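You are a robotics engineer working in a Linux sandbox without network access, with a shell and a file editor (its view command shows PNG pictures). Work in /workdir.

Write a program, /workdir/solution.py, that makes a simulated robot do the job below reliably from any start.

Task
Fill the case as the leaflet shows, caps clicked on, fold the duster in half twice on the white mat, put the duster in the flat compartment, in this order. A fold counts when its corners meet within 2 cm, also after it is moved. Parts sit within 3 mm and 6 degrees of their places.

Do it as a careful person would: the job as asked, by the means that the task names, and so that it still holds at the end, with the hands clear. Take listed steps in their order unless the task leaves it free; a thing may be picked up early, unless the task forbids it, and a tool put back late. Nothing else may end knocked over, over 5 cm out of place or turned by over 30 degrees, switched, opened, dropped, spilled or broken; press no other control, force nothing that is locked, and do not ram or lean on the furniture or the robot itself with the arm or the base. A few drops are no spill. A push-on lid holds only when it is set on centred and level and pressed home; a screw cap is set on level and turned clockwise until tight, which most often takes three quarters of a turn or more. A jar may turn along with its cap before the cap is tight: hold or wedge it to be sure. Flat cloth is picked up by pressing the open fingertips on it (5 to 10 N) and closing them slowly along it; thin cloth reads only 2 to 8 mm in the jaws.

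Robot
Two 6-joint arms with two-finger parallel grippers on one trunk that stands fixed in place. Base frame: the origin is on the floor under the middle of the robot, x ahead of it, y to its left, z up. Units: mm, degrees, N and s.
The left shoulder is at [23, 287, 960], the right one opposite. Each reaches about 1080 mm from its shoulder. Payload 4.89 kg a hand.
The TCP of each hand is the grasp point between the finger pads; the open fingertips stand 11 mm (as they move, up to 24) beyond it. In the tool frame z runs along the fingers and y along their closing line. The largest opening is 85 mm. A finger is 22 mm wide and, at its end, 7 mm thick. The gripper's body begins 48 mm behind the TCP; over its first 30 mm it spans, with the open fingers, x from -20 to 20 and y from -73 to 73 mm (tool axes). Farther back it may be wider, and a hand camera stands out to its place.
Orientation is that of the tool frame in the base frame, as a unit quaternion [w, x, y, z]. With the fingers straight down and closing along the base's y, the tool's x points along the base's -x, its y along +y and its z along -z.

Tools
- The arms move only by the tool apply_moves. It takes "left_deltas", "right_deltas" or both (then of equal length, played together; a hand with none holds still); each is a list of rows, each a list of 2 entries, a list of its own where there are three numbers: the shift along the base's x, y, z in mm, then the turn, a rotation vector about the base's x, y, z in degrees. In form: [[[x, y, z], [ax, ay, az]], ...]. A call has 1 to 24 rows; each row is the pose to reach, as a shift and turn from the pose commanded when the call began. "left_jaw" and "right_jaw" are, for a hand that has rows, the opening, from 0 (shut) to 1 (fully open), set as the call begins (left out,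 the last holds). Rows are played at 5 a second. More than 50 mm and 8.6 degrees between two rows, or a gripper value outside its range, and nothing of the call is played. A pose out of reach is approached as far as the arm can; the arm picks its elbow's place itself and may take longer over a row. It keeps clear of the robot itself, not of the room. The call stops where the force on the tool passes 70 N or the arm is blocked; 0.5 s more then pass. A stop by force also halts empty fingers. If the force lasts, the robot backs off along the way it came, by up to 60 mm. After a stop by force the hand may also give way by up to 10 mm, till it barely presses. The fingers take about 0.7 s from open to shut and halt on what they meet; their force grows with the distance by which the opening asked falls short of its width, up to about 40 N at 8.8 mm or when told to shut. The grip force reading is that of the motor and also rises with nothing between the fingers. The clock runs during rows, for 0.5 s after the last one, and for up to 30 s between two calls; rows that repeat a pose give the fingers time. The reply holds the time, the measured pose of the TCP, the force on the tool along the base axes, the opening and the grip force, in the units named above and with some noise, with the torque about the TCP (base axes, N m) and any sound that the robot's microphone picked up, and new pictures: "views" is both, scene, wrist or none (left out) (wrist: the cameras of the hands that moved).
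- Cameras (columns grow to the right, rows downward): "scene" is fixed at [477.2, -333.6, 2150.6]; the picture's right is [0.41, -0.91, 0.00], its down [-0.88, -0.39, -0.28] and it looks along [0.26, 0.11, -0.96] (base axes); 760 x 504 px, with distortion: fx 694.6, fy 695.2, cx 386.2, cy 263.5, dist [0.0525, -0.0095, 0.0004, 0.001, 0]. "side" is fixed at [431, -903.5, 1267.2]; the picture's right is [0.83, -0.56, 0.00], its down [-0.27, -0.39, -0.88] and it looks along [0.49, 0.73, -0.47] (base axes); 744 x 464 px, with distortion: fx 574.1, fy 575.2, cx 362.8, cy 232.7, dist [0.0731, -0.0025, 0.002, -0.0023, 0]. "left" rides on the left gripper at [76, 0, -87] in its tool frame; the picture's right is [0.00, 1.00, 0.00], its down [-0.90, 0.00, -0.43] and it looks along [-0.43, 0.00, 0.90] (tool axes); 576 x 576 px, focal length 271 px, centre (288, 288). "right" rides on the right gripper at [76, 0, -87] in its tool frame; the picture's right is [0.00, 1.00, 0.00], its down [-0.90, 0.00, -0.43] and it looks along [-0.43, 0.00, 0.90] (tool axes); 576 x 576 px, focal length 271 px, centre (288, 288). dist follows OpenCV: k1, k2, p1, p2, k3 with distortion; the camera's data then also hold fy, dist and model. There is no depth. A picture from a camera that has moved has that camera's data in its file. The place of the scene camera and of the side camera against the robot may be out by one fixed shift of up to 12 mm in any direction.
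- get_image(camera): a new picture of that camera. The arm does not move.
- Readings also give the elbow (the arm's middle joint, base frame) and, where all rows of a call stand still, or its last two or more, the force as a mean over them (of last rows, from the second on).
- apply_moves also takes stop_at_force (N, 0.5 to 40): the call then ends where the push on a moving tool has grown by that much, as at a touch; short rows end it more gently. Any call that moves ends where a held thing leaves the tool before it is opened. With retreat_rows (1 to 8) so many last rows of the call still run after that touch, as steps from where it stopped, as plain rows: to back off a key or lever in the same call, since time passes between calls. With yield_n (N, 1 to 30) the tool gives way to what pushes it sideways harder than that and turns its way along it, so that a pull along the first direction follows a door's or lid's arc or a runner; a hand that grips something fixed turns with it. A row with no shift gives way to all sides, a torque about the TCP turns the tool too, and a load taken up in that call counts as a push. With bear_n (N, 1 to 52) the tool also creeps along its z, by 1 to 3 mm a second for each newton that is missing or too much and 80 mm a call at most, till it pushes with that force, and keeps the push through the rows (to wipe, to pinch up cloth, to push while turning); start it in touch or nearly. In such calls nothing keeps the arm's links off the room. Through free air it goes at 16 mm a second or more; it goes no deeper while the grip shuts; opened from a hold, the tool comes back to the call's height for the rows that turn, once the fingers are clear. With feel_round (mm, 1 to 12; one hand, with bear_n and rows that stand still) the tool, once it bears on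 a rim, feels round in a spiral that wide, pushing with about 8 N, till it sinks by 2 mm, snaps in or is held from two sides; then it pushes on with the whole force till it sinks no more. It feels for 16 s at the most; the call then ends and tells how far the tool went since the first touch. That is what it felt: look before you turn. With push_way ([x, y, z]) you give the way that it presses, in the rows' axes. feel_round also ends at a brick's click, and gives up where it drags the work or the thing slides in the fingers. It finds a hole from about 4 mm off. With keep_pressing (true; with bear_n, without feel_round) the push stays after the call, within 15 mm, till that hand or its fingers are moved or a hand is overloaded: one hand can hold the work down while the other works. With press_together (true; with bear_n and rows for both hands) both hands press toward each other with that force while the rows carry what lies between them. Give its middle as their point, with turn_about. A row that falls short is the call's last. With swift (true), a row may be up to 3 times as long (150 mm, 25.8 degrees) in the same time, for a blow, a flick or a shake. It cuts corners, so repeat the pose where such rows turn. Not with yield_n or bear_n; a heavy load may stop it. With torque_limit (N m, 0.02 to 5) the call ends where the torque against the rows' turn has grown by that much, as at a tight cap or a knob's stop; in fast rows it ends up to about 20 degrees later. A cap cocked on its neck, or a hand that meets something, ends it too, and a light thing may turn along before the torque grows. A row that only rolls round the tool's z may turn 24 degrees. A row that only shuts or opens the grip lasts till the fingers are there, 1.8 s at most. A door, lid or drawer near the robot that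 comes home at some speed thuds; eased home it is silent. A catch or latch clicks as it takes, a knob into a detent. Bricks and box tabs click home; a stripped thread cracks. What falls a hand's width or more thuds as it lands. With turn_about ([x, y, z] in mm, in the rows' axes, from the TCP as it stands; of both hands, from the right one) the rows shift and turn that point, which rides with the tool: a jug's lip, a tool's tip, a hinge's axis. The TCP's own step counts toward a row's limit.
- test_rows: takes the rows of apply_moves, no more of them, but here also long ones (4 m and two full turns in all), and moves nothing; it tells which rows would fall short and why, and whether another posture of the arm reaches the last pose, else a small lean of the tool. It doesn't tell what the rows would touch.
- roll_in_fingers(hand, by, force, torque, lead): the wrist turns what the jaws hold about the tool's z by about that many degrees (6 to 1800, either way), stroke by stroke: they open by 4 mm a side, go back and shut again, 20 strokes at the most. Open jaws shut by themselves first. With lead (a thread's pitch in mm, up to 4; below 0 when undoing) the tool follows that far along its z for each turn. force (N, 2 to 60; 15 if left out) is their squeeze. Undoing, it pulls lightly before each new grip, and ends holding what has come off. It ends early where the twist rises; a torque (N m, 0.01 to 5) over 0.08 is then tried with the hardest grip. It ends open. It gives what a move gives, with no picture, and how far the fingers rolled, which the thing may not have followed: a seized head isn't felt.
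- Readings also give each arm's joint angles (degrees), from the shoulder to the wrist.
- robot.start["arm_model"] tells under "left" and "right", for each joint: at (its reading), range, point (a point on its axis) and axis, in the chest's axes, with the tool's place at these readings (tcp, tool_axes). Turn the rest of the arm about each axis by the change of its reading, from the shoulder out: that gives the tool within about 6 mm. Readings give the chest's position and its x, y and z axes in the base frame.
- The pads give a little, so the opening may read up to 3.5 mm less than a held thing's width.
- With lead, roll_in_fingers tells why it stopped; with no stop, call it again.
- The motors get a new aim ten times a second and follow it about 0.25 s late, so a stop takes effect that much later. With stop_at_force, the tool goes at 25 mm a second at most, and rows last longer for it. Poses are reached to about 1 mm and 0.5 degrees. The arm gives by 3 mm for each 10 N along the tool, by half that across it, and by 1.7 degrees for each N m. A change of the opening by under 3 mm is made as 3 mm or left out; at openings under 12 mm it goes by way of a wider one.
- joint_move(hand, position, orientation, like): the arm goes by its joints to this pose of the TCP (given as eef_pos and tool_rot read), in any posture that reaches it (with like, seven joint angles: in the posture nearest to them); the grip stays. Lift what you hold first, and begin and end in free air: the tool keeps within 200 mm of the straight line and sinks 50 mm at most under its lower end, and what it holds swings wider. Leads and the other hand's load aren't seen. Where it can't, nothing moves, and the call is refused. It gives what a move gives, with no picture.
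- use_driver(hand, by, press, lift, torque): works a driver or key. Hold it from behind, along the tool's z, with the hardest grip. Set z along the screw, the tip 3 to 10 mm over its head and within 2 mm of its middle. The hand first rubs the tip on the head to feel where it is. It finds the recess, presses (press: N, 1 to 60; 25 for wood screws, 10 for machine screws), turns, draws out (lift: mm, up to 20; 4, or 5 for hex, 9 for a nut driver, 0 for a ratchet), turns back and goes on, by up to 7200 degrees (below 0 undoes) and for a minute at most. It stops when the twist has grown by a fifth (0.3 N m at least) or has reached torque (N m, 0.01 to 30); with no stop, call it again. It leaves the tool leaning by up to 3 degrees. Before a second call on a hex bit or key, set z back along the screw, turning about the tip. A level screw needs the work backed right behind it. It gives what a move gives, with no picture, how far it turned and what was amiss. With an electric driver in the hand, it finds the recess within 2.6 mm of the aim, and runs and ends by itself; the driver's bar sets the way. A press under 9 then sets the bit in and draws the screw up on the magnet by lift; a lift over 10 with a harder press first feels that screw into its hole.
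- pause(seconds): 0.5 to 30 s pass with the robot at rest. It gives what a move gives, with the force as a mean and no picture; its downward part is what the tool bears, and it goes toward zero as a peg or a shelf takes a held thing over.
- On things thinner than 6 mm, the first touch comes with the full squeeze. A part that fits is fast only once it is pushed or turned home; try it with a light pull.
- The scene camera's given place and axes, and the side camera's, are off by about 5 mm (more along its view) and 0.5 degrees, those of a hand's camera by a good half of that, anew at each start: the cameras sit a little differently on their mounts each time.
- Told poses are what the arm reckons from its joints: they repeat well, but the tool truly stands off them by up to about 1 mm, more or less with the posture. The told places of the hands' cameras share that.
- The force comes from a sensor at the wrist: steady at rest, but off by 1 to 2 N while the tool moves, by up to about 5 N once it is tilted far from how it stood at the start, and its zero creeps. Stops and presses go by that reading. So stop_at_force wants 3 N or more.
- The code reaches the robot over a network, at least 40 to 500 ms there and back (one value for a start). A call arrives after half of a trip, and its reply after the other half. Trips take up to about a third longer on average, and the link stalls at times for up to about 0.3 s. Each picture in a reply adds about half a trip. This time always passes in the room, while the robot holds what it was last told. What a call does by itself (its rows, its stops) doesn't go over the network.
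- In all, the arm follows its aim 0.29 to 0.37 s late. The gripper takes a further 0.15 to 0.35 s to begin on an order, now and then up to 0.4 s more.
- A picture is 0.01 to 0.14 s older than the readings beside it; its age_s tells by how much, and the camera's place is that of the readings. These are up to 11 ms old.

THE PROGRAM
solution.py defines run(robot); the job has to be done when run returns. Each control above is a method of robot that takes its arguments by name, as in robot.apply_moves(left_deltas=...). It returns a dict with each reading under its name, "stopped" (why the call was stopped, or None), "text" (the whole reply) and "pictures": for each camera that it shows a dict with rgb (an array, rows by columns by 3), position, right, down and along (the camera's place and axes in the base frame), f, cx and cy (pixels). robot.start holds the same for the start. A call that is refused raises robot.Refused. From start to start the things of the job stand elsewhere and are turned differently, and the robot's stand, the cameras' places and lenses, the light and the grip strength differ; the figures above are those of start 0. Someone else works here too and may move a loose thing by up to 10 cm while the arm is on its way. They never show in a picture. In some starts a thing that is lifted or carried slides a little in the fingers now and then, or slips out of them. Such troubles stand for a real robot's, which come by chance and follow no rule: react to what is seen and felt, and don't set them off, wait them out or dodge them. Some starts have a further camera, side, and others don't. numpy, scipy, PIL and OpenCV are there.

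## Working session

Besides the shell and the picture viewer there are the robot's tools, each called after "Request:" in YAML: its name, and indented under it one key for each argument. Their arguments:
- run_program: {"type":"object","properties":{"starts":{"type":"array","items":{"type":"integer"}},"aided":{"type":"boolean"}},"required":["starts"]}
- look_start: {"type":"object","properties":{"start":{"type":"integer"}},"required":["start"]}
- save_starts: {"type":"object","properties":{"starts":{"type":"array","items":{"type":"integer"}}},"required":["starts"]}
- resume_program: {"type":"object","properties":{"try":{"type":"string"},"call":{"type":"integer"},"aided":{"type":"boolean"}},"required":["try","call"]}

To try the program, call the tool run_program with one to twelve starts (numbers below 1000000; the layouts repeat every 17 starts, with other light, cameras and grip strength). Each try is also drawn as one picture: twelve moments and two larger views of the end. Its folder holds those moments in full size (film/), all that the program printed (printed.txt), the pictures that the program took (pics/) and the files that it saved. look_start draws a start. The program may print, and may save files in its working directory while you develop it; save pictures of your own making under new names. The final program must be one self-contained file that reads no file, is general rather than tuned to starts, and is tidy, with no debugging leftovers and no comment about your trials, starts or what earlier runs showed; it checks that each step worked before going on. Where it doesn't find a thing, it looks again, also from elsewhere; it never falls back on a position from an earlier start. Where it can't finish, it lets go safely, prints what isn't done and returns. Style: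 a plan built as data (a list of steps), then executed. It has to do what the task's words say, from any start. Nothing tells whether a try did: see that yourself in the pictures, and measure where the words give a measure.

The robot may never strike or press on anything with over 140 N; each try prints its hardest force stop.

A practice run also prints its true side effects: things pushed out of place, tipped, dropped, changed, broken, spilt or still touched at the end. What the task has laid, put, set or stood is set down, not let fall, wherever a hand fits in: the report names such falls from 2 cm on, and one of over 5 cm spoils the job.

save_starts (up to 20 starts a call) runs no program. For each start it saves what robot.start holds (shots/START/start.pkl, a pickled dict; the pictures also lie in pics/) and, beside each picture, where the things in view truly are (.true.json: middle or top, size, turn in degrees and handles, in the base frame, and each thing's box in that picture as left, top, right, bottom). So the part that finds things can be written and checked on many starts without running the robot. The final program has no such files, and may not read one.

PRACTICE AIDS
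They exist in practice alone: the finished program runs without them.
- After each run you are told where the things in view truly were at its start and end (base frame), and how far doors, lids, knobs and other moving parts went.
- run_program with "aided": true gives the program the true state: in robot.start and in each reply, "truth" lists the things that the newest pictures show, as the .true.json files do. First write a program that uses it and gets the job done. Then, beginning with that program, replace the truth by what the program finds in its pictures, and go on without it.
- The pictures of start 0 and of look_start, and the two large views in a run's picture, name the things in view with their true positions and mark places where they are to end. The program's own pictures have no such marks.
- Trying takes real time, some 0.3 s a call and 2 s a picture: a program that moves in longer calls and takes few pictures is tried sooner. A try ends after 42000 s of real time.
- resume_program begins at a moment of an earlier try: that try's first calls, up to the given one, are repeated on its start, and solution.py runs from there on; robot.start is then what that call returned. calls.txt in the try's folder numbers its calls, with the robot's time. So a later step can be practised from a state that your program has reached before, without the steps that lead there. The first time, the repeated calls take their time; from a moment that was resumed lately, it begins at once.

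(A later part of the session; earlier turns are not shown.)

```bash
cd /workdir && cat src/c_set.py src/e_bench.py
```

```text
# ---------------------------------------------------------------- the set and its case

@dataclass
class Kind:
    """One sort of part. All are round and stand upright; heights count from the foot."""
    radius: float
    height: float
    grip: float  # height of the finger pads' hold; 0 is as low as the table allows
    marks: list  # rings that give it away: (colours, height, inner and outer radius, share that will do)
    edges: list  # circles that show sharply: (height, radius, degrees to each side of the camera)
    count: int = 1


def eyepiece(colour):
    marks = [(colour, 62, 11.5, 14.5, 1), ("lens", 61, 0, 8, 0.9), (f"{colour} lens dark", 44, 13, 17, 0.8)]
    return Kind(18.5, 62, 46, marks, [(62, 14.9, 180), (62, 11.1, 180)])


def cap(colour, radius, count=1):
    marks = [(colour, 14, 0, radius / 2, 1), (colour, 14, radius - 4, radius - 1.5, 1),
             ("table", 7, radius + 6, radius + 10, 0.9), (f"not {colour}", 7, radius + 4, radius + 8, 1)]
    return Kind(radius, 14, 0, marks, [(14, radius - 0.1, 180)], count)


KINDS = {
    "blower": Kind(22.5, 102, 42, [("orange", 18, 10, 16, 1), ("orange", 43, 15, 22, 1), ("orange", 66, 11, 17, 1)],
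                   [(71.5, 5.5, 80)]),
    "red eyepiece": eyepiece("red"),
    "yellow eyepiece": eyepiece("yellow"),
    "blue eyepiece": eyepiece("blue"),
    "tube": Kind(19.5, 78, 56, [("yellow white", 78, 16.5, 19, 1), ("yellow", 78, 16.5, 19, 0.6),
                                ("table teal white", 76, 0, 11, 0.9)], [(78, 19.1, 180), (78, 15.9, 180)]),
    "bottle": Kind(13, 80, 48, [("white", 80, 0, 7.5, 1), ("not white", 80, 10, 15, 0.35), ("teal", 30, 0, 15, 0.3),
                                ("teal white", 25, 0, 11, 0.9), ("teal white", 55, 0, 11, 0.9),
                                ("table teal", 52, 10, 12.5, 0.5), ("not white", 10, 17, 23, 0.75)],
                   [(80, 8, 180), (65, 8.2, 70), (44, 12.7, 70)]),
    "green cap": cap("green", 22.5),
    "white cap": cap("white", 19, 3),
    "teal cap": cap("teal", 11),
}
BULB = (43.0, vec(22.8, 22.8, 35.6))  # the blower's bulb: height of its middle, and its half axes
TABLE = 740.0
WALL = TABLE + 24  # top of the case
RIM = TABLE + 22  # top of the block with the holes
BED = TABLE + 5  # floor of the holes and of the compartment
MAT = 336.0
CASE = vec(324, 198)
PITCH = 62.0
# Places in the case's own axes: from its middle towards the holes, and to the left of that.
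DOTS = {"red": vec(34.5, PITCH), "yellow": vec(34.5, 0), "blue": vec(34.5, -PITCH)}
HOLES = {"red eyepiece": vec(60.5, PITCH), "yellow eyepiece": vec(60.5, 0), "blue eyepiece": vec(60.5, -PITCH),
         "blower": vec(125.5, PITCH), "bottle": vec(125.5, 0), "tube": vec(125.5, -PITCH)}
OVERLAP = 11.0  # how far a cap reaches down over its part
COMPARTMENT = vec(-65.5, 0)


class Case:
    def __init__(self, middle, yaw):
        self.middle, self.yaw = np.asarray(middle, float), float(yaw)

    @classmethod
    def through(cls, dots):
        """The case whose dots lie at the given places."""
        names = [name for name in DOTS if name in dots]
        case = cls((0, 0), wrap(bearing(dots[names[0]] - dots[names[-1]]) - 90))
        return cls(np.mean([dots[name] - case.place(DOTS[name]) for name in names], axis=0), case.yaw)

    def place(self, local):
        local = np.asarray(local, float)
        return self.middle + local[..., :1] * heading(self.yaw) + local[..., 1:] * heading(self.yaw + 90)

    def local(self, places):
        return (np.asarray(places, float)[..., :2] - self.middle) @ np.column_stack(
            [heading(self.yaw), heading(self.yaw + 90)])


# ---------------------------------------------------------------- filling the case

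LEVEL = TABLE + 150  # at this height the empty hand passes over every part
WORKSPACE = (vec(750, -100), vec(600, 800))  # middle and half size of what the arms can reach
YARD = (vec(20, -230), vec(350, 340))  # the same for where parts may stand, in the case's axes
SURVEY = [(-10, -240, 320), (150, -240, 280), (-110, -130, 230), (170, -100, 230), (-80, -390, 230),
          (170, -390, 230), (40, -260, 200), (-170, 20, 260)]
PARKED = {LEFT: (vec(330, 620, 1080), tool(20)), RIGHT: (vec(300, -680, 1080), tool(-30))}
DOWN = [0, 0, -1]


def fingertips(gap):
    """How far the fingertips stand beyond the TCP at an opening."""
    return float(np.sqrt(57.5 ** 2 - (gap / 2 - 5.7) ** 2) - 33)


def hand_shape(gap):
    """The hand as balls (x, y, z, radius) in the tool frame."""
    half, tip = gap / 2, fingertips(gap)
    finger = [(8, half + 3.5, tip - 3, 3.5), (8, half + 4, tip - 13, 4), (8, half + 5, tip - 24, 5),
              (7, half + 7, tip - 35, 7), (8, half + 16, tip - 47, 8), (8, half + 25, tip - 51, 8),
              (8, 58, -68, 10), (10, 12, -58, 10)]
    balls = [(x * i, y * side, z, r) for x, y, z, r in finger for i in (-1, 0, 1) for side in (-1, 1)]
    balls += [(0, 0, z, 42) for z in (-110, -150, -190)] + [(81, 0, -98, 27), (55, 0, -115, 22)]
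    return np.array(balls, float)


class Bench:
    """Moves the parts from the table into the case, with the right hand."""

    def __init__(self, rig):
        self.rig = rig
        self.case = None
        self.loose = []  # (kind's name, place) of what is known to stand on the table
        self.left = {name: kind.count for name, kind in KINDS.items()}
        self.tops = {}  # height reached by each part in the case, cap included
        self.carried = None  # (kind's name, pose at which it was taken)

    # ---- where things are

    def hover(self, position, rotation, level=LEVEL, **options):
        above = at(position, level)
        goal = (above, self.rig.arms[RIGHT].eased(above, rotation, 8))
        return self.rig.travel({RIGHT: goal}, min(level, LEVEL + 40), dwell=1, **options)

    def sight_dots(self, place, height, swing=0.0, beyond=0.0, half=190):
        """(view, dot pixels) with the hand above a place."""
        radial = self.rig.arms[RIGHT].radial(place)
        self.hover(place + heading(radial) * beyond, tool(radial + swing), TABLE + height)
        view = self.rig.view(RIGHT)
        return view, find_dots(view, place, half)

    def locate_case(self):
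        """Find the case, and by its dots how the hand camera sits."""
        rig = self.rig
        rig.travel({LEFT: PARKED[LEFT]}, LEVEL + 100)
        guesses = guess_case(rig.view("scene"), *WORKSPACE)[:1]
        for attempt in range(8):
            if not guesses:
                rig.travel({RIGHT: PARKED[RIGHT]}, LEVEL + 100)
                guesses = guess_case(rig.view("scene"), *WORKSPACE) + [vec(x, -120) for x in (480, 680, 880)]
            sightings = [self.sight_dots(guesses.pop(0) + DOTS["yellow"], 320, half=260)]
            if len(sightings[0][1]) < 3:
                continue
            rough = case_from(*sightings[0])
            middle = rough.place(DOTS["yellow"])
            sightings += [self.sight_dots(middle, *pose) for pose in ((160, -70, -15), (150, 0, 40), (160, 70, -15))]
            mount, pose, misfit = fit_mount(sightings, dot_errors, [*rough.middle, rough.yaw])
            self.case = Case(pose[:2], pose[2])
            if misfit < 2.5 and all(dots for _, dots in sightings):
                rig.mounts[RIGHT] = mount
                return
            guesses.insert(0, self.case.middle)
        raise Trouble("the case was not found")

    def follow_case(self):
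        """Measure the case anew, from elsewhere if need be."""
        view, middle = self.rig.view(RIGHT), self.case.place(DOTS["yellow"])
        dots, level = find_dots(view, middle, 150), self.rig.position(RIGHT)[2] - TABLE
        for height, beyond in ((max(level, 170), -20), (260, -30), (320, 50), (320, -110)):
            if not dots:
                view, dots = self.sight_dots(middle, height, beyond=beyond, half=260)
        if not dots:
            raise Trouble("the case is no longer in sight")
        self.case = case_from(view, dots)

    def notice(self, view):
        """Bring the list of loose parts up to date with a picture; returns those that it shows."""
        masks, shown = colours(view), []
        for name in self.tops:
            view.hide(envelope(name, at(self.case.place(HOLES[name]), BED)))
        reach = 0.95 * (view.position[2] - TABLE)
        for name in (name for name in KINDS if self.left[name]):
            plan, score, seen = likeness(view, masks, name, at(view.position, TABLE), reach)
            places = plan.places()
            local = self.case.local(places)
            seen &= np.linalg.norm(places - view.position[:2], axis=2) < reach
            score *= seen & (np.abs(local) > CASE / 2 + 5).any(2) & (np.abs(local - YARD[0]) < YARD[1]).all(2)
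            known = [place for other, place in self.loose if other == name]
            found = [place for likely, place in plan.peaks(score, 0.3, 36, 8)
                     if likely > 0.62 or any(norm(place - old) < 12 for old in known)][:self.left[name]]
            hidden = [old for old in known if all(norm(old - place) > 30 for place in found)
                      and not (seen & (np.linalg.norm(places - old, axis=2) < 6)).sum() > 24]
            self.loose = [entry for entry in self.loose if entry[0] != name]
            self.loose += [(name, place) for place in (found + hidden)[:self.left[name]]]
            for place in found:
                view.hide(envelope(name, at(place, TABLE)))
                shown.append((name, place))
        return shown

    def survey(self, wanted=None):
        """Look over the table from one place after another, until the wanted part (or all) is known."""
        for x, y, height in SURVEY:
            self.hover(self.case.place((x, y)), tool(0), TABLE + height, jaw=JAW_MAX)
            self.notice(self.rig.view(RIGHT))
            names = [name for name, _ in self.loose]
            if wanted in names or len(names) == sum(self.left.values()):
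                return
        if wanted:
            raise Trouble(f"no {wanted} stands on the table")

    def shows(self, name, hole, floor):
        """Whether the hand's camera finds a part at its place in the case."""
        view, foot = self.rig.view(RIGHT), at(self.case.place(HOLES[hole]), floor)
        _, score, _ = likeness(view, colours(view), name, foot, 40)
        return score[18:23, 18:23].max() > 0.3 and norm(fit_part(view, name, foot) - foot[:2]) < 2.6

    # ---- how the hand fits in

    def columns(self, skip):
        """Everything that stands, but for the thing at `skip`, as rows of (x, y, radius, top)."""
        things = [(name, place, TABLE + KINDS[name].height) for name, place in self.loose]
        things += [(name, self.case.place(HOLES[name]), top) for name, top in self.tops.items()]
        rows = [(0, 0, 0, 0)]
        for name, place, top in things:
            if norm(place - skip) > 12:
                rows += [(*place, 22.5, top - 34), (*place, 5, top)] if name == "blower" else \
                    [(*place, KINDS[name].radius + 2, top)]
        return np.array(rows, float)

    def clearance(self, position, rotation, gap, target):
        """Least distance of the hand from the other parts, the case and whatever stands behind them."""
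        shape = hand_shape(gap)
        balls = position + rotation.apply(shape[:, :3])
        columns = self.columns(target)
        aside = np.linalg.norm(balls[:, None, :2] - columns[:, :2], axis=2) - columns[:, 2]
        parts = np.hypot(np.maximum(aside, 0), np.maximum(balls[:, 2:] - columns[:, 3], 0)).min(1)
        beyond = np.maximum(np.abs(self.case.local(balls)) - CASE / 2, 0)
        case = np.hypot(np.linalg.norm(beyond, axis=1), np.maximum(balls[:, 2] - WALL, 0))
        limit = max(target[0] + 38, self.case.middle[0] + CASE[0] / 2)
        leaflet = limit + 0.33 * (balls[:, 2] - TABLE) - balls[:, 0]
        return float((np.minimum(np.minimum(parts, case), leaflet) - shape[:, 3]).min())

    def hold_pose(self, name, foot, yaw, lean):
        """Tool pose that holds a part whose foot is at the given point."""
        kind, rotation = KINDS[name], tool(yaw, lean)
        tip = fingertips(2 * kind.radius)
        if kind.grip:
            return foot + UP * kind.grip - rotation.apply(UP) * (tip - 13), rotation
        sine = np.sin(np.radians(lean))
        tips = foot + at(heading(yaw) * 9 * sine, 2 + 11 * abs(sine))
        return tips - rotation.apply(UP) * tip, rotation

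    def best_yaw(self, name, foot, lean, gap):
        """(cost, yaw) of the best way to have the hand round a part at this lean."""
        arm, options = self.rig.arms[RIGHT], [(np.inf, 0)]
        for swing in range(-96, 97, 8):
            yaw = arm.radial(foot) + swing
            pose = self.hold_pose(name, foot, yaw, lean)
            if arm.slack(*pose) > 12:
                room = self.clearance(*pose, gap, foot[:2])
                options.append((abs(swing) / 12 + 3 * max(12 - room, 0) + 20 * max(3 - room, 0), yaw))
        return min(options)

    def plan_hold(self, name, source, target):
        """One lean, with a yaw for taking the part and a yaw for setting it down."""
        width = 2 * KINDS[name].radius
        options = []
        for lean in (lean for lean in range(-40, 50, 4) if name != "blower" or abs(lean) >= 28):
            (take, first), (put, second) = (self.best_yaw(name, foot, lean, width + extra)
                                            for foot, extra in ((source, 14), (target, 9)))
            options.append((take + put + abs(lean) / 2, lean, first, second))
        cost, lean, first, second = min(options)
        if cost == np.inf:
            raise Trouble(f"the {name} is out of reach")
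        return lean, first, second

    # ---- moving parts

    def lower(self, position, rotation, by_feel, **options):
        """Go down to a pose, the last millimetres by feel; returns by how much the hand stays above it."""
        if not self.rig.go(RIGHT, position + UP * by_feel, rotation, step=32, dwell=1, **options):
            self.rig.go(RIGHT, position, rotation, stop_at_force=8)
        return self.rig.position(RIGHT)[2] - position[2]

    def holds(self, name):
        """Whether the part is in the jaws; the blower's rubber gives."""
        squeeze = 2 * KINDS[name].radius - self.rig.gap(RIGHT)
        return -2.5 < squeeze < (17 if name == "blower" else 8) and self.rig.reading["right_gripper_force"] > 10

    def let_go(self, name):
        self.rig.stay([RIGHT], jaw=2 * KINDS[name].radius + 9)
        self.carried = None
        self.hover(self.rig.position(RIGHT), self.rig.rotation(RIGHT), LEVEL + 15, step=35)

    def put_back(self):
        """Stand the part in the hand where it was taken from."""
        name, (position, rotation) = self.carried
        self.hover(position, rotation, position[2] + 125)
        self.lower(position - UP * 8, rotation, 30)
        self.let_go(name)

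    def take(self, name, target):
        """Pick a part up; returns the lean and the yaw at which to set it down on the target, or None."""
        rig, kind = self.rig, KINDS[name]
        if name not in dict(self.loose):
            self.survey(name)
        place = dict(self.loose)[name]
        lean, yaw, last_yaw = self.plan_hold(name, at(place, TABLE), target)
        self.hover(*self.hold_pose(name, at(place, TABLE), yaw, lean), LEVEL + 15 * (kind.height > 70), jaw=JAW_MAX)
        view = rig.view(RIGHT)
        near = [seen for other, seen in self.notice(view) if other == name and norm(seen - place) < 20]
        if not near:
            self.loose = [entry for entry in self.loose if entry[1] is not place]
            return None
        place, opening = fit_part(view, name, at(near[0], TABLE)), 2 * kind.radius + 14
        if self.clearance(*self.hold_pose(name, at(place, TABLE), yaw, lean), opening, place) < 3:
            lean, yaw, last_yaw = self.plan_hold(name, at(place, TABLE), target)
            self.hover(*self.hold_pose(name, at(place, TABLE), yaw, lean), LEVEL + 15)
        position, rotation = self.hold_pose(name, at(place, TABLE), yaw, lean)
        if self.lower(position, rotation, min(kind.height - kind.grip, 30) + 16, jaw=opening) < 3:
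            rig.stay([RIGHT], jaw=0)
        self.loose = [entry for entry in self.loose if norm(entry[1] - place) > 20]
        if not self.holds(name):
            self.let_go(name)
            return None
        self.carried = (name, (position, rotation))
        return lean, last_yaw

    def aim(self, name, hole, floor, lean, yaw):
        """Carry the part above its place; returns the pose that has it home, or None if it was lost."""
        for _ in range(3):
            position, rotation = self.hold_pose(name, at(self.case.place(HOLES[hole]), floor), yaw, lean)
            level = max(position[2] - floor + BED + 114, LEVEL)
            self.hover(position, rotation, level)
            if not self.holds(name):
                return None
            self.follow_case()
            foot = at(self.case.place(HOLES[hole]), floor)
            if norm(self.hold_pose(name, foot, yaw, lean)[0] - position) < 8:
                break
        position, rotation = self.hold_pose(name, foot, yaw, lean)
        if norm(self.rig.position(RIGHT)[:2] - position[:2]) > 10:
            self.hover(position, rotation, level)
        return (position, rotation) if self.holds(name) else None

    def bring(self, name, hole, floor, depth):
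        """Fetch a part and lower it until it has gone `depth` mm into or over what takes it."""
        rig = self.rig
        for _ in range(7):
            hold = self.take(name, at(self.case.place(HOLES[hole]), floor))
            for search in (4, 6) if hold else ():
                pose = self.aim(name, hole, floor, *hold)
                if not pose:
                    break
                short = self.lower(pose[0] - UP * 6, pose[1], depth + 18) - 6
                if short > 2.5:
                    found = rig.stay([RIGHT], bear_n=16, feel_round=search, push_way=DOWN)
                    short = rig.position(RIGHT)[2] - pose[0][2] - (depth - 8 if found else 0)
                if short < 2.5 and self.holds(name):
                    return
            if self.carried and self.holds(name):
                self.put_back()
            self.carried = None
        raise Trouble(f"the {name} could not be brought to its place")

    def confirm(self, name, hole, floor):
        """Whether a part is seen at its place, if need be after a second look from elsewhere."""
        if self.shows(name, hole, floor):
            return True
        place = self.case.place(HOLES[hole])
        self.hover(place - (25, 0), tool(self.rig.arms[RIGHT].radial(place)), LEVEL + 50, jaw=JAW_MAX)
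        self.follow_case()
        return self.shows(name, hole, floor)

    def seat(self, name):
        """Stand a part in its hole."""
        for _ in range(3):
            self.bring(name, name, BED, RIM - BED)
            self.let_go(name)
            if self.confirm(name, name, BED):
                self.left[name] -= 1
                self.tops[name] = BED + KINDS[name].height
                return
        raise Trouble(f"the {name} does not sit in its hole")

    def press(self, hole, floor):
        """Push a cap home with the shut fingertips; returns whether it clicked or is down."""
        rig, snaps = self.rig, self.rig.snaps
        top = at(self.case.place(HOLES[hole]), floor + 14)
        for lean in range(0, 50, 4):
            yaw = rig.arms[RIGHT].radial(top)
            tips = top + at(heading(yaw) * 9 * bool(lean), 11 * np.sin(np.radians(lean)))
            rotation = tool(yaw, lean)
            position = tips - rotation.apply(UP) * TIP
            if rig.arms[RIGHT].slack(position, rotation) > 12:
                break
        self.hover(position, rotation, LEVEL + 15, jaw=0)
        self.lower(position - UP * 4, rotation, 24)
        for force in (35, 52):
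            if rig.snaps == snaps:
                rig.stay([RIGHT], bear_n=force, push_way=DOWN, dwell=5)
        down = rig.position(RIGHT)[2] - position[2] < 1
        self.hover(position, rotation, LEVEL + 15, step=35)
        return rig.snaps > snaps or down

    def cap(self, name, hole):
        """Set a cap on a part in the case and click it home."""
        rig, floor = self.rig, self.tops[hole] - OVERLAP
        for _ in range(3):
            snaps = rig.snaps
            self.bring(name, hole, floor, OVERLAP)
            if rig.snaps == snaps:
                rig.shift([RIGHT], UP * -10, step=3, dwell=1)
            self.let_go(name)
            if (rig.snaps > snaps or self.press(hole, floor)) and self.confirm(name, hole, floor):
                self.left[name] -= 1
                self.tops[hole] = floor + KINDS[name].height
                return
        raise Trouble(f"the {name} is not on")
```

```bash
cd /workdir && cat src/d_vision.py; cat exp/lib2.py exp/x_flip.py exp/dev.py exp/x_cloth.py
```

```text
# ---------------------------------------------------------------- finding things

def colours(view):
    """Soft masks of the colours that tell the things apart."""
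    blurred = cv2.GaussianBlur(view.rgb.astype(np.float32) / 255, (0, 0), 0.5)
    hue, sat, value = np.moveaxis(cv2.cvtColor(blurred, cv2.COLOR_RGB2HSV), -1, 0)

    def hued(middle, half, least):
        return (ramp(np.abs(wrap(hue - middle)), half + 5, half) * ramp(sat, least - 0.1, least)
                * ramp(value, 0.08, 0.16))

    teal = hued(182, 16, 0.3)
    table = cv2.blur(teal * value, (121, 121)) / (cv2.blur(teal, (121, 121)) + 1e-3) + 1e-3
    light = ramp(value / table, 1.12, 1.35)
    grey = ramp(sat, 0.28, 0.16)
    return {"red": hued(351, 16, 0.3), "orange": hued(18, 6, 0.55), "yellow": hued(48, 14, 0.3),
            "green": hued(131, 16, 0.35), "blue": hued(223, 12, 0.35), "lens": hued(233, 11, 0.25),
            "teal": teal * light, "table": teal * (1 - light), "grey": grey,
            "white": grey * ramp(value, 0.35, 0.5), "dark": ramp(value, 0.45, 0.3) * ramp(sat, 0.55, 0.4),
            "purple": hued(268, 20, 0.25)}


def mask_of(masks, names):
    """The mask of any of the named colours, or after "not" of none of them."""
    mask = np.minimum(sum(masks[name] for name in names.split() if name != "not"), 1)
    return 1 - mask if names.startswith("not") else mask


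def oblong_mean(plan, mask, inner, outer):
    """For each cell, the mean of a mask between two rectangles (half sizes in mm) round it."""
    sizes = [2 * np.round(np.broadcast_to(half, 2) / plan.scale).astype(int) + 1 for half in (inner, outer)]
    small, large = (cv2.boxFilter(plan.of(mask), -1, size.tolist(), normalize=False,
                                  borderType=cv2.BORDER_CONSTANT) for size in sizes)
    return (large - small) / (sizes[1].prod() - sizes[0].prod())


def find_mat(view, middle, half, scale):
    """The middle of the white mat, or None."""
    masks, plan = colours(view), Plan(view, middle, half, TABLE + 2, scale)
    score = (oblong_mean(plan, mask_of(masks, "white purple"), 0, MAT / 2 - 2)
             * oblong_mean(plan, mask_of(masks, "table teal"), MAT / 2, MAT / 2 + 20)
             * ramp(oblong_mean(plan, masks["purple"], 0, MAT / 2), 0.01, 0.04))
    found = plan.peaks(score, 0.25, MAT, 1)
    return found[0][1] if found else None


def guess_case(view, middle, half):
    """Places where the case may lie, the likeliest first."""
    masks, plan = colours(view), Plan(view, middle, half, RIM, 6)
    score = (oblong_mean(plan, mask_of(masks, "grey dark"), 0, CASE / 2 - 10)
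             * oblong_mean(plan, mask_of(masks, "table teal"), CASE / 2, CASE / 2 + 30))
    return [place for _, place in plan.peaks(score, 0.15, 200, 3)]


def find_dots(view, middle, half):
    """Pixels of the case's coloured dots within `half` mm of a place; two of the three will do."""
    masks, plan = colours(view), Plan(view, middle, half, RIM)
    around = plan.ring_mean(masks["grey"], 7, 9)
    whole = plan.ring_mean(view.free, 0, 7) > 0.99
    spots = {name: plan.peaks(plan.ring_mean(masks[name], 0, 4) * around * whole, 0.3, 10, 4) for name in DOTS}
    best = (0, {})
    for names in [tuple(DOTS), *itertools.combinations(DOTS, 2)]:
        for chosen in itertools.product(*(spots[name] for name in names)):
            places = {name: place for name, (_, place) in zip(names, chosen)}
            case = Case.through(places)
            if abs(case.yaw) < 60 and all(norm(case.place(DOTS[n]) - places[n]) < 3 for n in names):
                best = max(best, (sum(score for score, _ in chosen), places), key=lambda b: b[0])
    pixels = {}
    for name, place in best[1].items():
        close = Plan(view, place, 8, RIM, 0.25)
        chroma = np.ptp(close.rgb, axis=-1)
        moments = cv2.moments(ramp(chroma, 0.3 * chroma.max(), 0.7 * chroma.max()))
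        cell = vec(moments["m10"], moments["m01"]) / moments["m00"]
        pixels[name] = view.project(at(close.place(cell), RIM))
    return pixels


def case_from(view, dots):
    return Case.through({name: view.on_plane(pixel, RIM)[:2] for name, pixel in dots.items()})


def mat_edges(view, middle):
    """(outward bearing, pixel) for points on the edges of the mat that lies about the given place."""
    masks, found = colours(view), []
    images = (masks["white"], mask_of(masks, "table teal"), view.rgb[..., 0].astype(np.float32))
    depths = np.arange(-45, 45, 0.5)
    for angle, along in itertools.product((0, 90, 180, 270), range(-135, 136, 15)):
        places = middle + (MAT / 2 + depths[:, None]) * heading(angle) + along * heading(angle + 90)
        pixels = view.project(np.column_stack([places, np.full(len(places), TABLE + 2)]))
        white, table, red = (view.sample(pixels, image) * view.sees(pixels) for image in images)
        step = [white[i - 18:i - 6].mean() * table[i + 6:i + 18].mean() for i in range(18, len(depths) - 18)]
        if max(step) > 0.6:
            i = 18 + int(np.mean(np.flatnonzero(step > 0.9 * max(step))))
            share = ramp(red[i - 12:i + 12], red[i + 12:i + 18].mean(), red[i - 18:i - 12].mean())
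            found.append((angle, pixels[int(round(i - 12.5 + share.sum()))]))
    return found


def fit_mount(sightings, errors, first):
    """How a hand camera truly sits, a thing's measures and the misfit, from (view, marks) at several poses."""
    def misfit(x):
        for view, _ in sightings:
            view.correct(x[:6])
        return np.concatenate([x[:3] / 3, x[3:6] / 0.3] + [errors(*sighting, x[6:]) for sighting in sightings])

    fit = least_squares(misfit, np.r_[np.zeros(6), first], loss="soft_l1", f_scale=2)
    return fit.x[:6], fit.x[6:], float(np.sqrt(np.mean(fit.fun ** 2)))


def dot_errors(view, dots, pose):
    case = Case(pose[:2], pose[2])
    return np.ravel([view.project(at(case.place(DOTS[name]), RIM)) - pixel for name, pixel in dots.items()]) / 0.25


def mat_errors(view, edges, pose):
    angles, pixels = (np.array(column, float) for column in zip(*edges))
    places = view.on_plane(pixels, TABLE + 2)[:, :2] - pose[:2]
    return (places * heading(angles + pose[2]).T).sum(1) - MAT / 2


def likeness(view, masks, name, foot, half):
    """A ground plan, how much each of its cells looks like the part's foot, and where that can be told."""
    score, seen = 1.0, True
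    for names, height, inner, outer, enough in KINDS[name].marks:
        if foot[2] > TABLE and (names == "table" or names.startswith("not")):
            continue
        plan = Plan(view, foot, half, foot[2] + height, 2.0)
        shown = plan.ring_mean(view.free, inner, outer)
        share = plan.ring_mean(mask_of(masks, names), inner, outer) / np.maximum(shown, 0.1)
        score = score * ramp(share, 0, enough)
        seen = seen & (shown > (0.5 if outer > KINDS[name].radius else 0.9))
    return plan, score * seen, seen


def envelope(name, foot):
    """Points round a standing part."""
    kind = KINDS[name]
    ring = (kind.radius + 2) * heading(np.arange(0, 360, 30)).T
    return np.array([foot + at(point, z) for point in ring for z in (0, min(kind.height, 82))])


def edge_lines(name, foot, eye):
    """The lines along which a part shows sharp edges to a camera at `eye`."""
    lines = []
    for height, radius, half in KINDS[name].edges:
        angles = bearing(eye - foot) + np.linspace(-half, half, int(half / 3))
        lines.append(foot + np.column_stack([radius * heading(angles).T, np.full(len(angles), height)]))
    if name == "blower":
        middle, axes = foot + UP * BULB[0], BULB[1]
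        sight = (eye - middle) / axes
        across = unit(np.cross(sight, vec(0.3, 1, 0)))
        circle = heading(np.linspace(0, 360, 90)).T @ np.array([across, np.cross(unit(sight), across)])
        lines.append(middle + axes * (sight / norm(sight) ** 2 + circle * np.sqrt(1 - norm(sight) ** -2)))
    return lines


def fit_part(view, name, foot):
    """The place of a part to a fraction of a millimetre, from its edges and a rough place."""
    image = cv2.GaussianBlur(view.rgb.astype(np.float32), (0, 0), 0.7)
    for step, count in ((0.8, 8), (0.2, 5)):
        lines = edge_lines(name, foot, view.position)
        tangents = np.vstack([np.gradient(view.project(line), axis=0) for line in lines])
        normals = 0.7 * tangents[:, ::-1] * (1, -1) / np.linalg.norm(tangents, axis=1, keepdims=True)
        shifts = step * np.array([(i, j, 0) for i in range(-count, count + 1) for j in range(-count, count + 1)])
        pixels = view.project(np.vstack(lines) + shifts[:, None])
        contrast = np.linalg.norm(view.sample(pixels + normals, image) - view.sample(pixels - normals, image), axis=2)
        foot = foot + shifts[np.sqrt(contrast).mean(1).argmax()]
    return foot[:2]
def variant():
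    q=open('/workdir/exp/queue').read().strip().split('\n'); open('/workdir/exp/queue','w').write('\n'.join(q[1:])); P('NOTE',q[0]); return eval('dict(%s)'%q[0])
MOUNTS={(740,200):[0.94,-0.85,7.59,0.07,-0.24,-0.09],(790,300):[0.68,-1.47,7.06,0.16,-0.25,-0.09],(440,50):[2.46,1.22,3.17,-0.04,-0.08,-0.05]}
def setup(robot):
    rig,b,d=cloth_setup(robot); DEV['cloth']=2
    rig.mounts[LEFT]=np.array(MOUNTS.get(tuple(d.mat.round().astype(int).tolist()),[0,0,4,0,0,0]),float)
    return rig,b,d
def tilted(way,angle):
    "fingertips swing towards way"
    return Rotation.from_rotvec(at(heading(bearing(way)-90),0)*angle,degrees=True)
def run(robot):
    try: run1(robot)
    except Trouble as e: P('TROUBLE',e)
def release(d,hand,out,gap=20,run=45):
    rig=d.rig; r=rig.rotation(hand); y=r.apply(vec(0,1,0)); y*=np.sign(y[2])
    rig.go(hand,rig.position(hand)+y*gap/2,r,jaw=gap,dwell=2)
    rig.shift([hand],-r.apply(UP)*run+at(out*10,0),step=15)
    rig.shift([hand],UP*60,step=30); d.holding.discard(hand)
def flip(d,quad,u,v,ang,tilt,over=0,top=0.9,land=10):
    a,b,c,e=quad; rig=d.rig
    first,last=heading(bearing(b-a)+90),heading(bearing(c-e)+90)
    inward=heading(bearing(first)+ang); out=heading(bearing(last)-ang)
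    if not d.scoop(LEFT,b+unit(a-b)*u+first*v,inward,2,then_turn=-2*ang): d.let_go(); return
    rig.stay([LEFT],dwell=2)
    start,end=d.tips(LEFT)[:2],c+unit(e-c)*u-last*(v-over)
    swing,yaw=wrap(bearing(out)-bearing(inward)),d.yaw(LEFT); R=norm(end-start)/2*top
    arc=((0.03,0.2),(0.2,0.73),(0.45,1),(0.7,0.83),(0.9,0.45),(1,land/R))
    path=[(at(start+(end-start)*f,d.floor+h*R),tilted(-heading(bearing(inward)+swing*f),tilt*ramp(f,0.3,0.9))*tool(yaw+swing*f)) for f,h in arc]
    d.carry({LEFT:path},step=30,dwell=1)
    release(d,LEFT,out)



def iron(d,pin,out,run,spare=2,force=6):
    rig=d.rig; rot=tool(bearing(out)-90)
    st=lambda gap,h=0: d.stance(pin+out*gap/2,tilted(out,np.degrees(np.arctan(spare/(max(gap,20)+7))))*rot,gap,h)
    rig.travel({LEFT:st(0,35)},d.floor+70,jaw=0); rig.go(LEFT,*st(0,6),step=22)
    d.bear({LEFT:st(0)},force,dwell=2); last=0
    for gap in np.linspace(0,run,5)[1:]:
        p,r=st(gap); rig.go(LEFT,at(p,rig.position(LEFT)[2]+p[2]-st(last)[0][2]),r,bear_n=force,push_way=DOWN,jaw=gap,dwell=1); last=gap
    rig.shift([LEFT],UP*40,step=30,dwell=3)
def stamp(d,spot,yaw,force,dwell):
    rig=d.rig; st=lambda h: d.stance(spot,tool(yaw),0,h)
    rig.travel({LEFT:st(28)},d.floor+50,jaw=0); rig.go(LEFT,*st(3),step=22)
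    rig.stay([LEFT],bear_n=force,push_way=DOWN,dwell=dwell)
    rig.shift([LEFT],UP*30,step=30,dwell=3)
def stow2(d,quad,D=34,f=0.5,spare=0.8,H=45,plies=4):
    a,b,c,e=quad; rig=d.rig
    inward=heading(bearing(b-a)+90)
    if d.scoop(LEFT,a+(b-a)*f+inward*D,inward,plies,spare):
        case=d.bench.case; home,way=case.place(COMPARTMENT+((f-0.5)*135,0)),heading(case.yaw-90)
        held,rotation=tool(d.yaw(LEFT)),tool(d.yaw(LEFT)+wrap(bearing(-way)-bearing(inward)))
        d.carry({LEFT:[(at(d.tips(LEFT)[:2]-inward*10,d.floor+15),held)]},step=10,dwell=2)
        d.carry({LEFT:[(at(home-way*150,d.floor+H),rotation)]},step=20)
        d.carry({LEFT:[(at(home+way*5,d.floor+H),rotation),(at(home+way*(76-D),BED+10),rotation)]},step=20)
    d.let_go(opening=14)

def run1(robot):
    rig,b,d=setup(robot); V=variant(); I=V.pop('I',()); S=V.pop('S'); T=V.pop('T',())
    quad=Outline(Plan(rig.view(LEFT),d.mat,340,d.floor+5)).corners()
    a,b_,c,e=quad; last=heading(bearing(c-e)+90)
    if V.pop('pre',0): stamp(d,c+unit(e-c)*16-last*14,0,25,10)
    flip(d,quad,**V)
    for u,run,spare in I:
        iron(d,c+unit(e-c)*u-last*54,last,run,spare)
    for u,v,f,w in T: stamp(d,c+unit(e-c)*u-last*v,0,f,w)
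    quad=d.look(target=d.mat+(-60,55),distance=220,height=5).corners()
    stow2(d,quad,**S)
    d.look(target=b.case.place(COMPARTMENT),distance=220,height=8)


# ================================================================ dev hooks (not part of the final program)
import time, pickle, os, traceback, sys
np.set_printoptions(suppress=True)
T0=time.time(); DEV={'n':0,'truth':None,'img':0}
def P(*a):
    with open('log.txt','a') as f: print(*a,file=f)
def thing(name):
    r=[t for t in (DEV['truth'] or []) if t['name']==name]
    return r[0] if r else None
def true_corners():
    d=thing('duster'); return None if d is None else np.array(d['own_corners'])
_init=Rig.__init__
def _rinit(s,robot):
    if 'arm_model' not in robot.start:
        st=pickle.load(open('/workdir/shots/1/start.pkl','rb')); robot.start['arm_model']=st['arm_model']
    DEV['truth']=robot.start.get('truth'); _init(s,robot)
Rig.__init__=_rinit
_call=Rig.call
def _c(s,control,**a):
    r=_call(s,control,**a); DEV['n']+=1
    if r.get('truth'): DEV['truth']=r['truth']
    fr=[f.name for f in traceback.extract_stack()[:-1] if f.name not in('move','go','shift','stay','travel','view','run','<module>','follow','_c','wrapped','_run_module_as_main','_run_code','snap')][-2:]
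    hs=[h for h in HANDS if h+'_deltas' in a or a.get('hand')==h]
    ex=[l for l in r['text'].split('\n') if not l.startswith(('left_','right_','chest','t:','left joints','right joints')) and l.strip() and control!='get_image']
    d=thing('duster') if DEV.get('cloth') else None
    P('#%d t=%.0f r=%.0f'%(DEV['n'],s.reading['t'],time.time()-T0),'/'.join(fr),control if control!='apply_moves' else '',*['%s%s F%s g%.1f/%.0f'%(h[0],s.position(h),s.force(h).round(0).astype(int),s.gap(h),s.reading[h+'_gripper_force']) for h in hs],
      '' if d is None else ('%s '%str(np.array(d['own_corners']).astype(int).tolist()).replace(' ','') if DEV['cloth']>1 or control=='get_image' else '')+'%.2f z%d'%(d['lies_open'],d['top_z']),' | '.join(ex).replace('stopped in row','STOP').replace('; the commanded pose','#').split('#')[0].replace('the force on the tool changed by as much as was asked','force')[:500])
    return r
Rig.call=_c
NAMES={'red eyepiece':'red eyepiece','yellow eyepiece':'yellow eyepiece','blue eyepiece':'blue eyepiece','brass extender tube':'tube','lens fluid bottle':'bottle','orange dust blower':'blower','white eye cap':'white cap','green tube cap':'green cap','teal bottle cap':'teal cap'}
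def tr(name): return [(t['centre'],t['tilt']) for t in (DEV['truth'] or []) if NAMES.get(t['name'])==name]
def spy(owner,name,after=None):
    f=owner[name] if isinstance(owner,dict) else getattr(owner,name)
    def wrapped(*a,**k):
        if after is None: P('=====',name,[x for x in a[1:] if isinstance(x,(str,int,float))])
        r=f(*a,**k)
        if after: P('  >>',name,after(r,*a))
        return r
    if isinstance(owner,dict): owner[name]=wrapped
    else: setattr(owner,name,wrapped)
spy(Bench,'seat'); spy(Bench,'cap'); spy(Bench,'survey'); spy(Bench,'put_back'); spy(Bench,'press')
spy(Bench,'plan_hold',lambda r,*a:np.round(r))
spy(Bench,'lower',lambda r,*a:round(r,1))
spy(Bench,'shows',lambda r,s,n,*a:(r,tr(n)))
spy(Bench,'follow_case',lambda r,s:(s.case.middle.round(1),round(s.case.yaw,2)))
spy(Bench,'notice',lambda r,s,v:(len(r),len(s.loose),sum(s.left.values()),'WRONG' if DEV['truth'] and any(tr(n) and min(norm(np.array(c[:2])-p) for c,_ in tr(n))>10 for n,p in s.loose) else '',' '.join('%s%s'%(n[:3]+n[-3:],p.round().astype(int).tolist()) for n,p in s.loose)))
spy(globals(),'fit_part',lambda r,v,n,f:(n,r.round(1),(r-f[:2]).round(1),min([(np.array(c[:2])-r).round(1).tolist() for c,_ in tr(n)],key=norm,default=None)))
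spy(globals(),'fit_mount',lambda r,s,*a:(r[0].round(2),r[1].round(1),round(r[2],2),[len(d) for _,d in s]))
if 1:
    _oi=Outline.__init__
    def _o(s,plan,*a,**k):
        name='o%03d'%DEV['n']; C=true_corners()
        im=np.clip(plan.rgb[:,:,::-1]*(215/np.percentile(plan.rgb,97)),0,255).astype(np.uint8).copy()
        pickle.dump(dict(rgb=plan.rgb.astype(np.uint8),seen=plan.seen,origin=plan.origin,scale=plan.scale,true=C),open(name+'.pkl','wb'))
        try: _oi(s,plan,*a,**k)
        except Trouble: cv2.imwrite(name+'.png',im); raise
        cv2.polylines(im,[plan.cell(s.points).round().astype(np.int32)],True,(0,255,0),1)
        if C is not None:
            for i,c in enumerate(C): cv2.circle(im,tuple(plan.cell(c).round().astype(int).tolist()),4,(0,0,255),-1 if c[2]<747 else 1)
        im=np.ascontiguousarray(im.transpose(1,0,2)[::-1,::-1]); H,W=im.shape[:2]
        def near(t): return '' if C is None else '*%d'%np.linalg.norm(C[:,:2]-t.place,axis=1).argmin() if np.linalg.norm(C[:,:2]-t.place,axis=1).min()<9 else ''
        for t in s.tips:
            x,y=plan.cell(t.place)
            if t.score>0.04: cv2.putText(im,'%d'%(100*t.score),(int(W-y),int(H-x)),0,0.7,(255,120,0),2)
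        cv2.putText(im,'cover %.2f %s'%(s.cover,'' if s.whole else 'cut'),(200,90),0,0.9,(0,255,255),2)
        cv2.imwrite(name+'.png',im[60:-60,20:-80]); P('OUTLINE',name,'cover %.3f'%s.cover,'whole',s.whole,'tips',' '.join('%s%s:%.2f'%(t.place.round().astype(int).tolist(),near(t),t.score) for t in s.tips if t.score>0.08 or near(t)),*quad(s))
    Outline.__init__=_o
    for _n in ('open_by_edge','open_by_corner','lay_flat','drape','halve','quarter','stow'): spy(Duster,_n)
    spy(Duster,'scoop',lambda r,s,h,*a:(r,h,s.rig.gap(h),'yaw %.0f in %.0f'%(s.yaw(h),bearing(a[1])),'lean %.0f'%np.degrees(np.arccos(-s.rig.rotation(h).apply(UP)[2]))))
    spy(Duster,'pinch',lambda r,s,*a:(r,[s.rig.gap(h) for h in HANDS]))
    _ld=Duster.load
    def _l(s,h,n):
        r=_ld(s,h,n); P('  load',r.round(1)); return r
    Duster.load=_l
    def quad(s):
        if s.cover<0.2: return []
        Q=s.corners(); C=true_corners(); out=['\n  QUAD sides',[round(norm(Q[i]-Q[i-1])) for i in (1,2,3,0)],'gaps',[round(np.linalg.norm(s.points-q,axis=1).min()) for q in Q]]
        if C is not None:
            D=sorted(round(norm(a-b)) for a,b in itertools.combinations(C,2))
            out+=['TRUE d',D if D[0]<45 else '',str([(C[i]-at(Q[np.linalg.norm(Q-C[i,:2],axis=1).argmin()],742)).round().astype(int).tolist() for i in range(4)]).replace(' ','')]
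        return out
def cloth_setup(robot):
    rig=Rig(robot); DEV['cloth']=1; b=Bench(rig)
    c=thing('eyepiece case'); m=thing('white mat')
    if c is None or m is None:
        rig.call('get_image',camera='scene'); c=thing('eyepiece case'); m=thing('white mat')
    b.case=Case(c['centre'][:2],c['yaw']+90)
    b.tops={n:BED+KINDS[n].height+3 for n in HOLES}
    d=Duster(rig,b); d.mat=np.array(m['top'][:2])
    return rig,b,d

def run(robot):
    rig,b,d=cloth_setup(robot); DEV['cloth']=2; tops=b.tops; b.tops={}
    try:
        b.locate_case(); d.locate_mat(); b.tops=tops
        P('MAT',d.mat,thing('white mat')['top'])
        d.spread(); d.halve(); d.quarter(); d.stow()
    except Trouble as e: P('TROUBLE',e)
```

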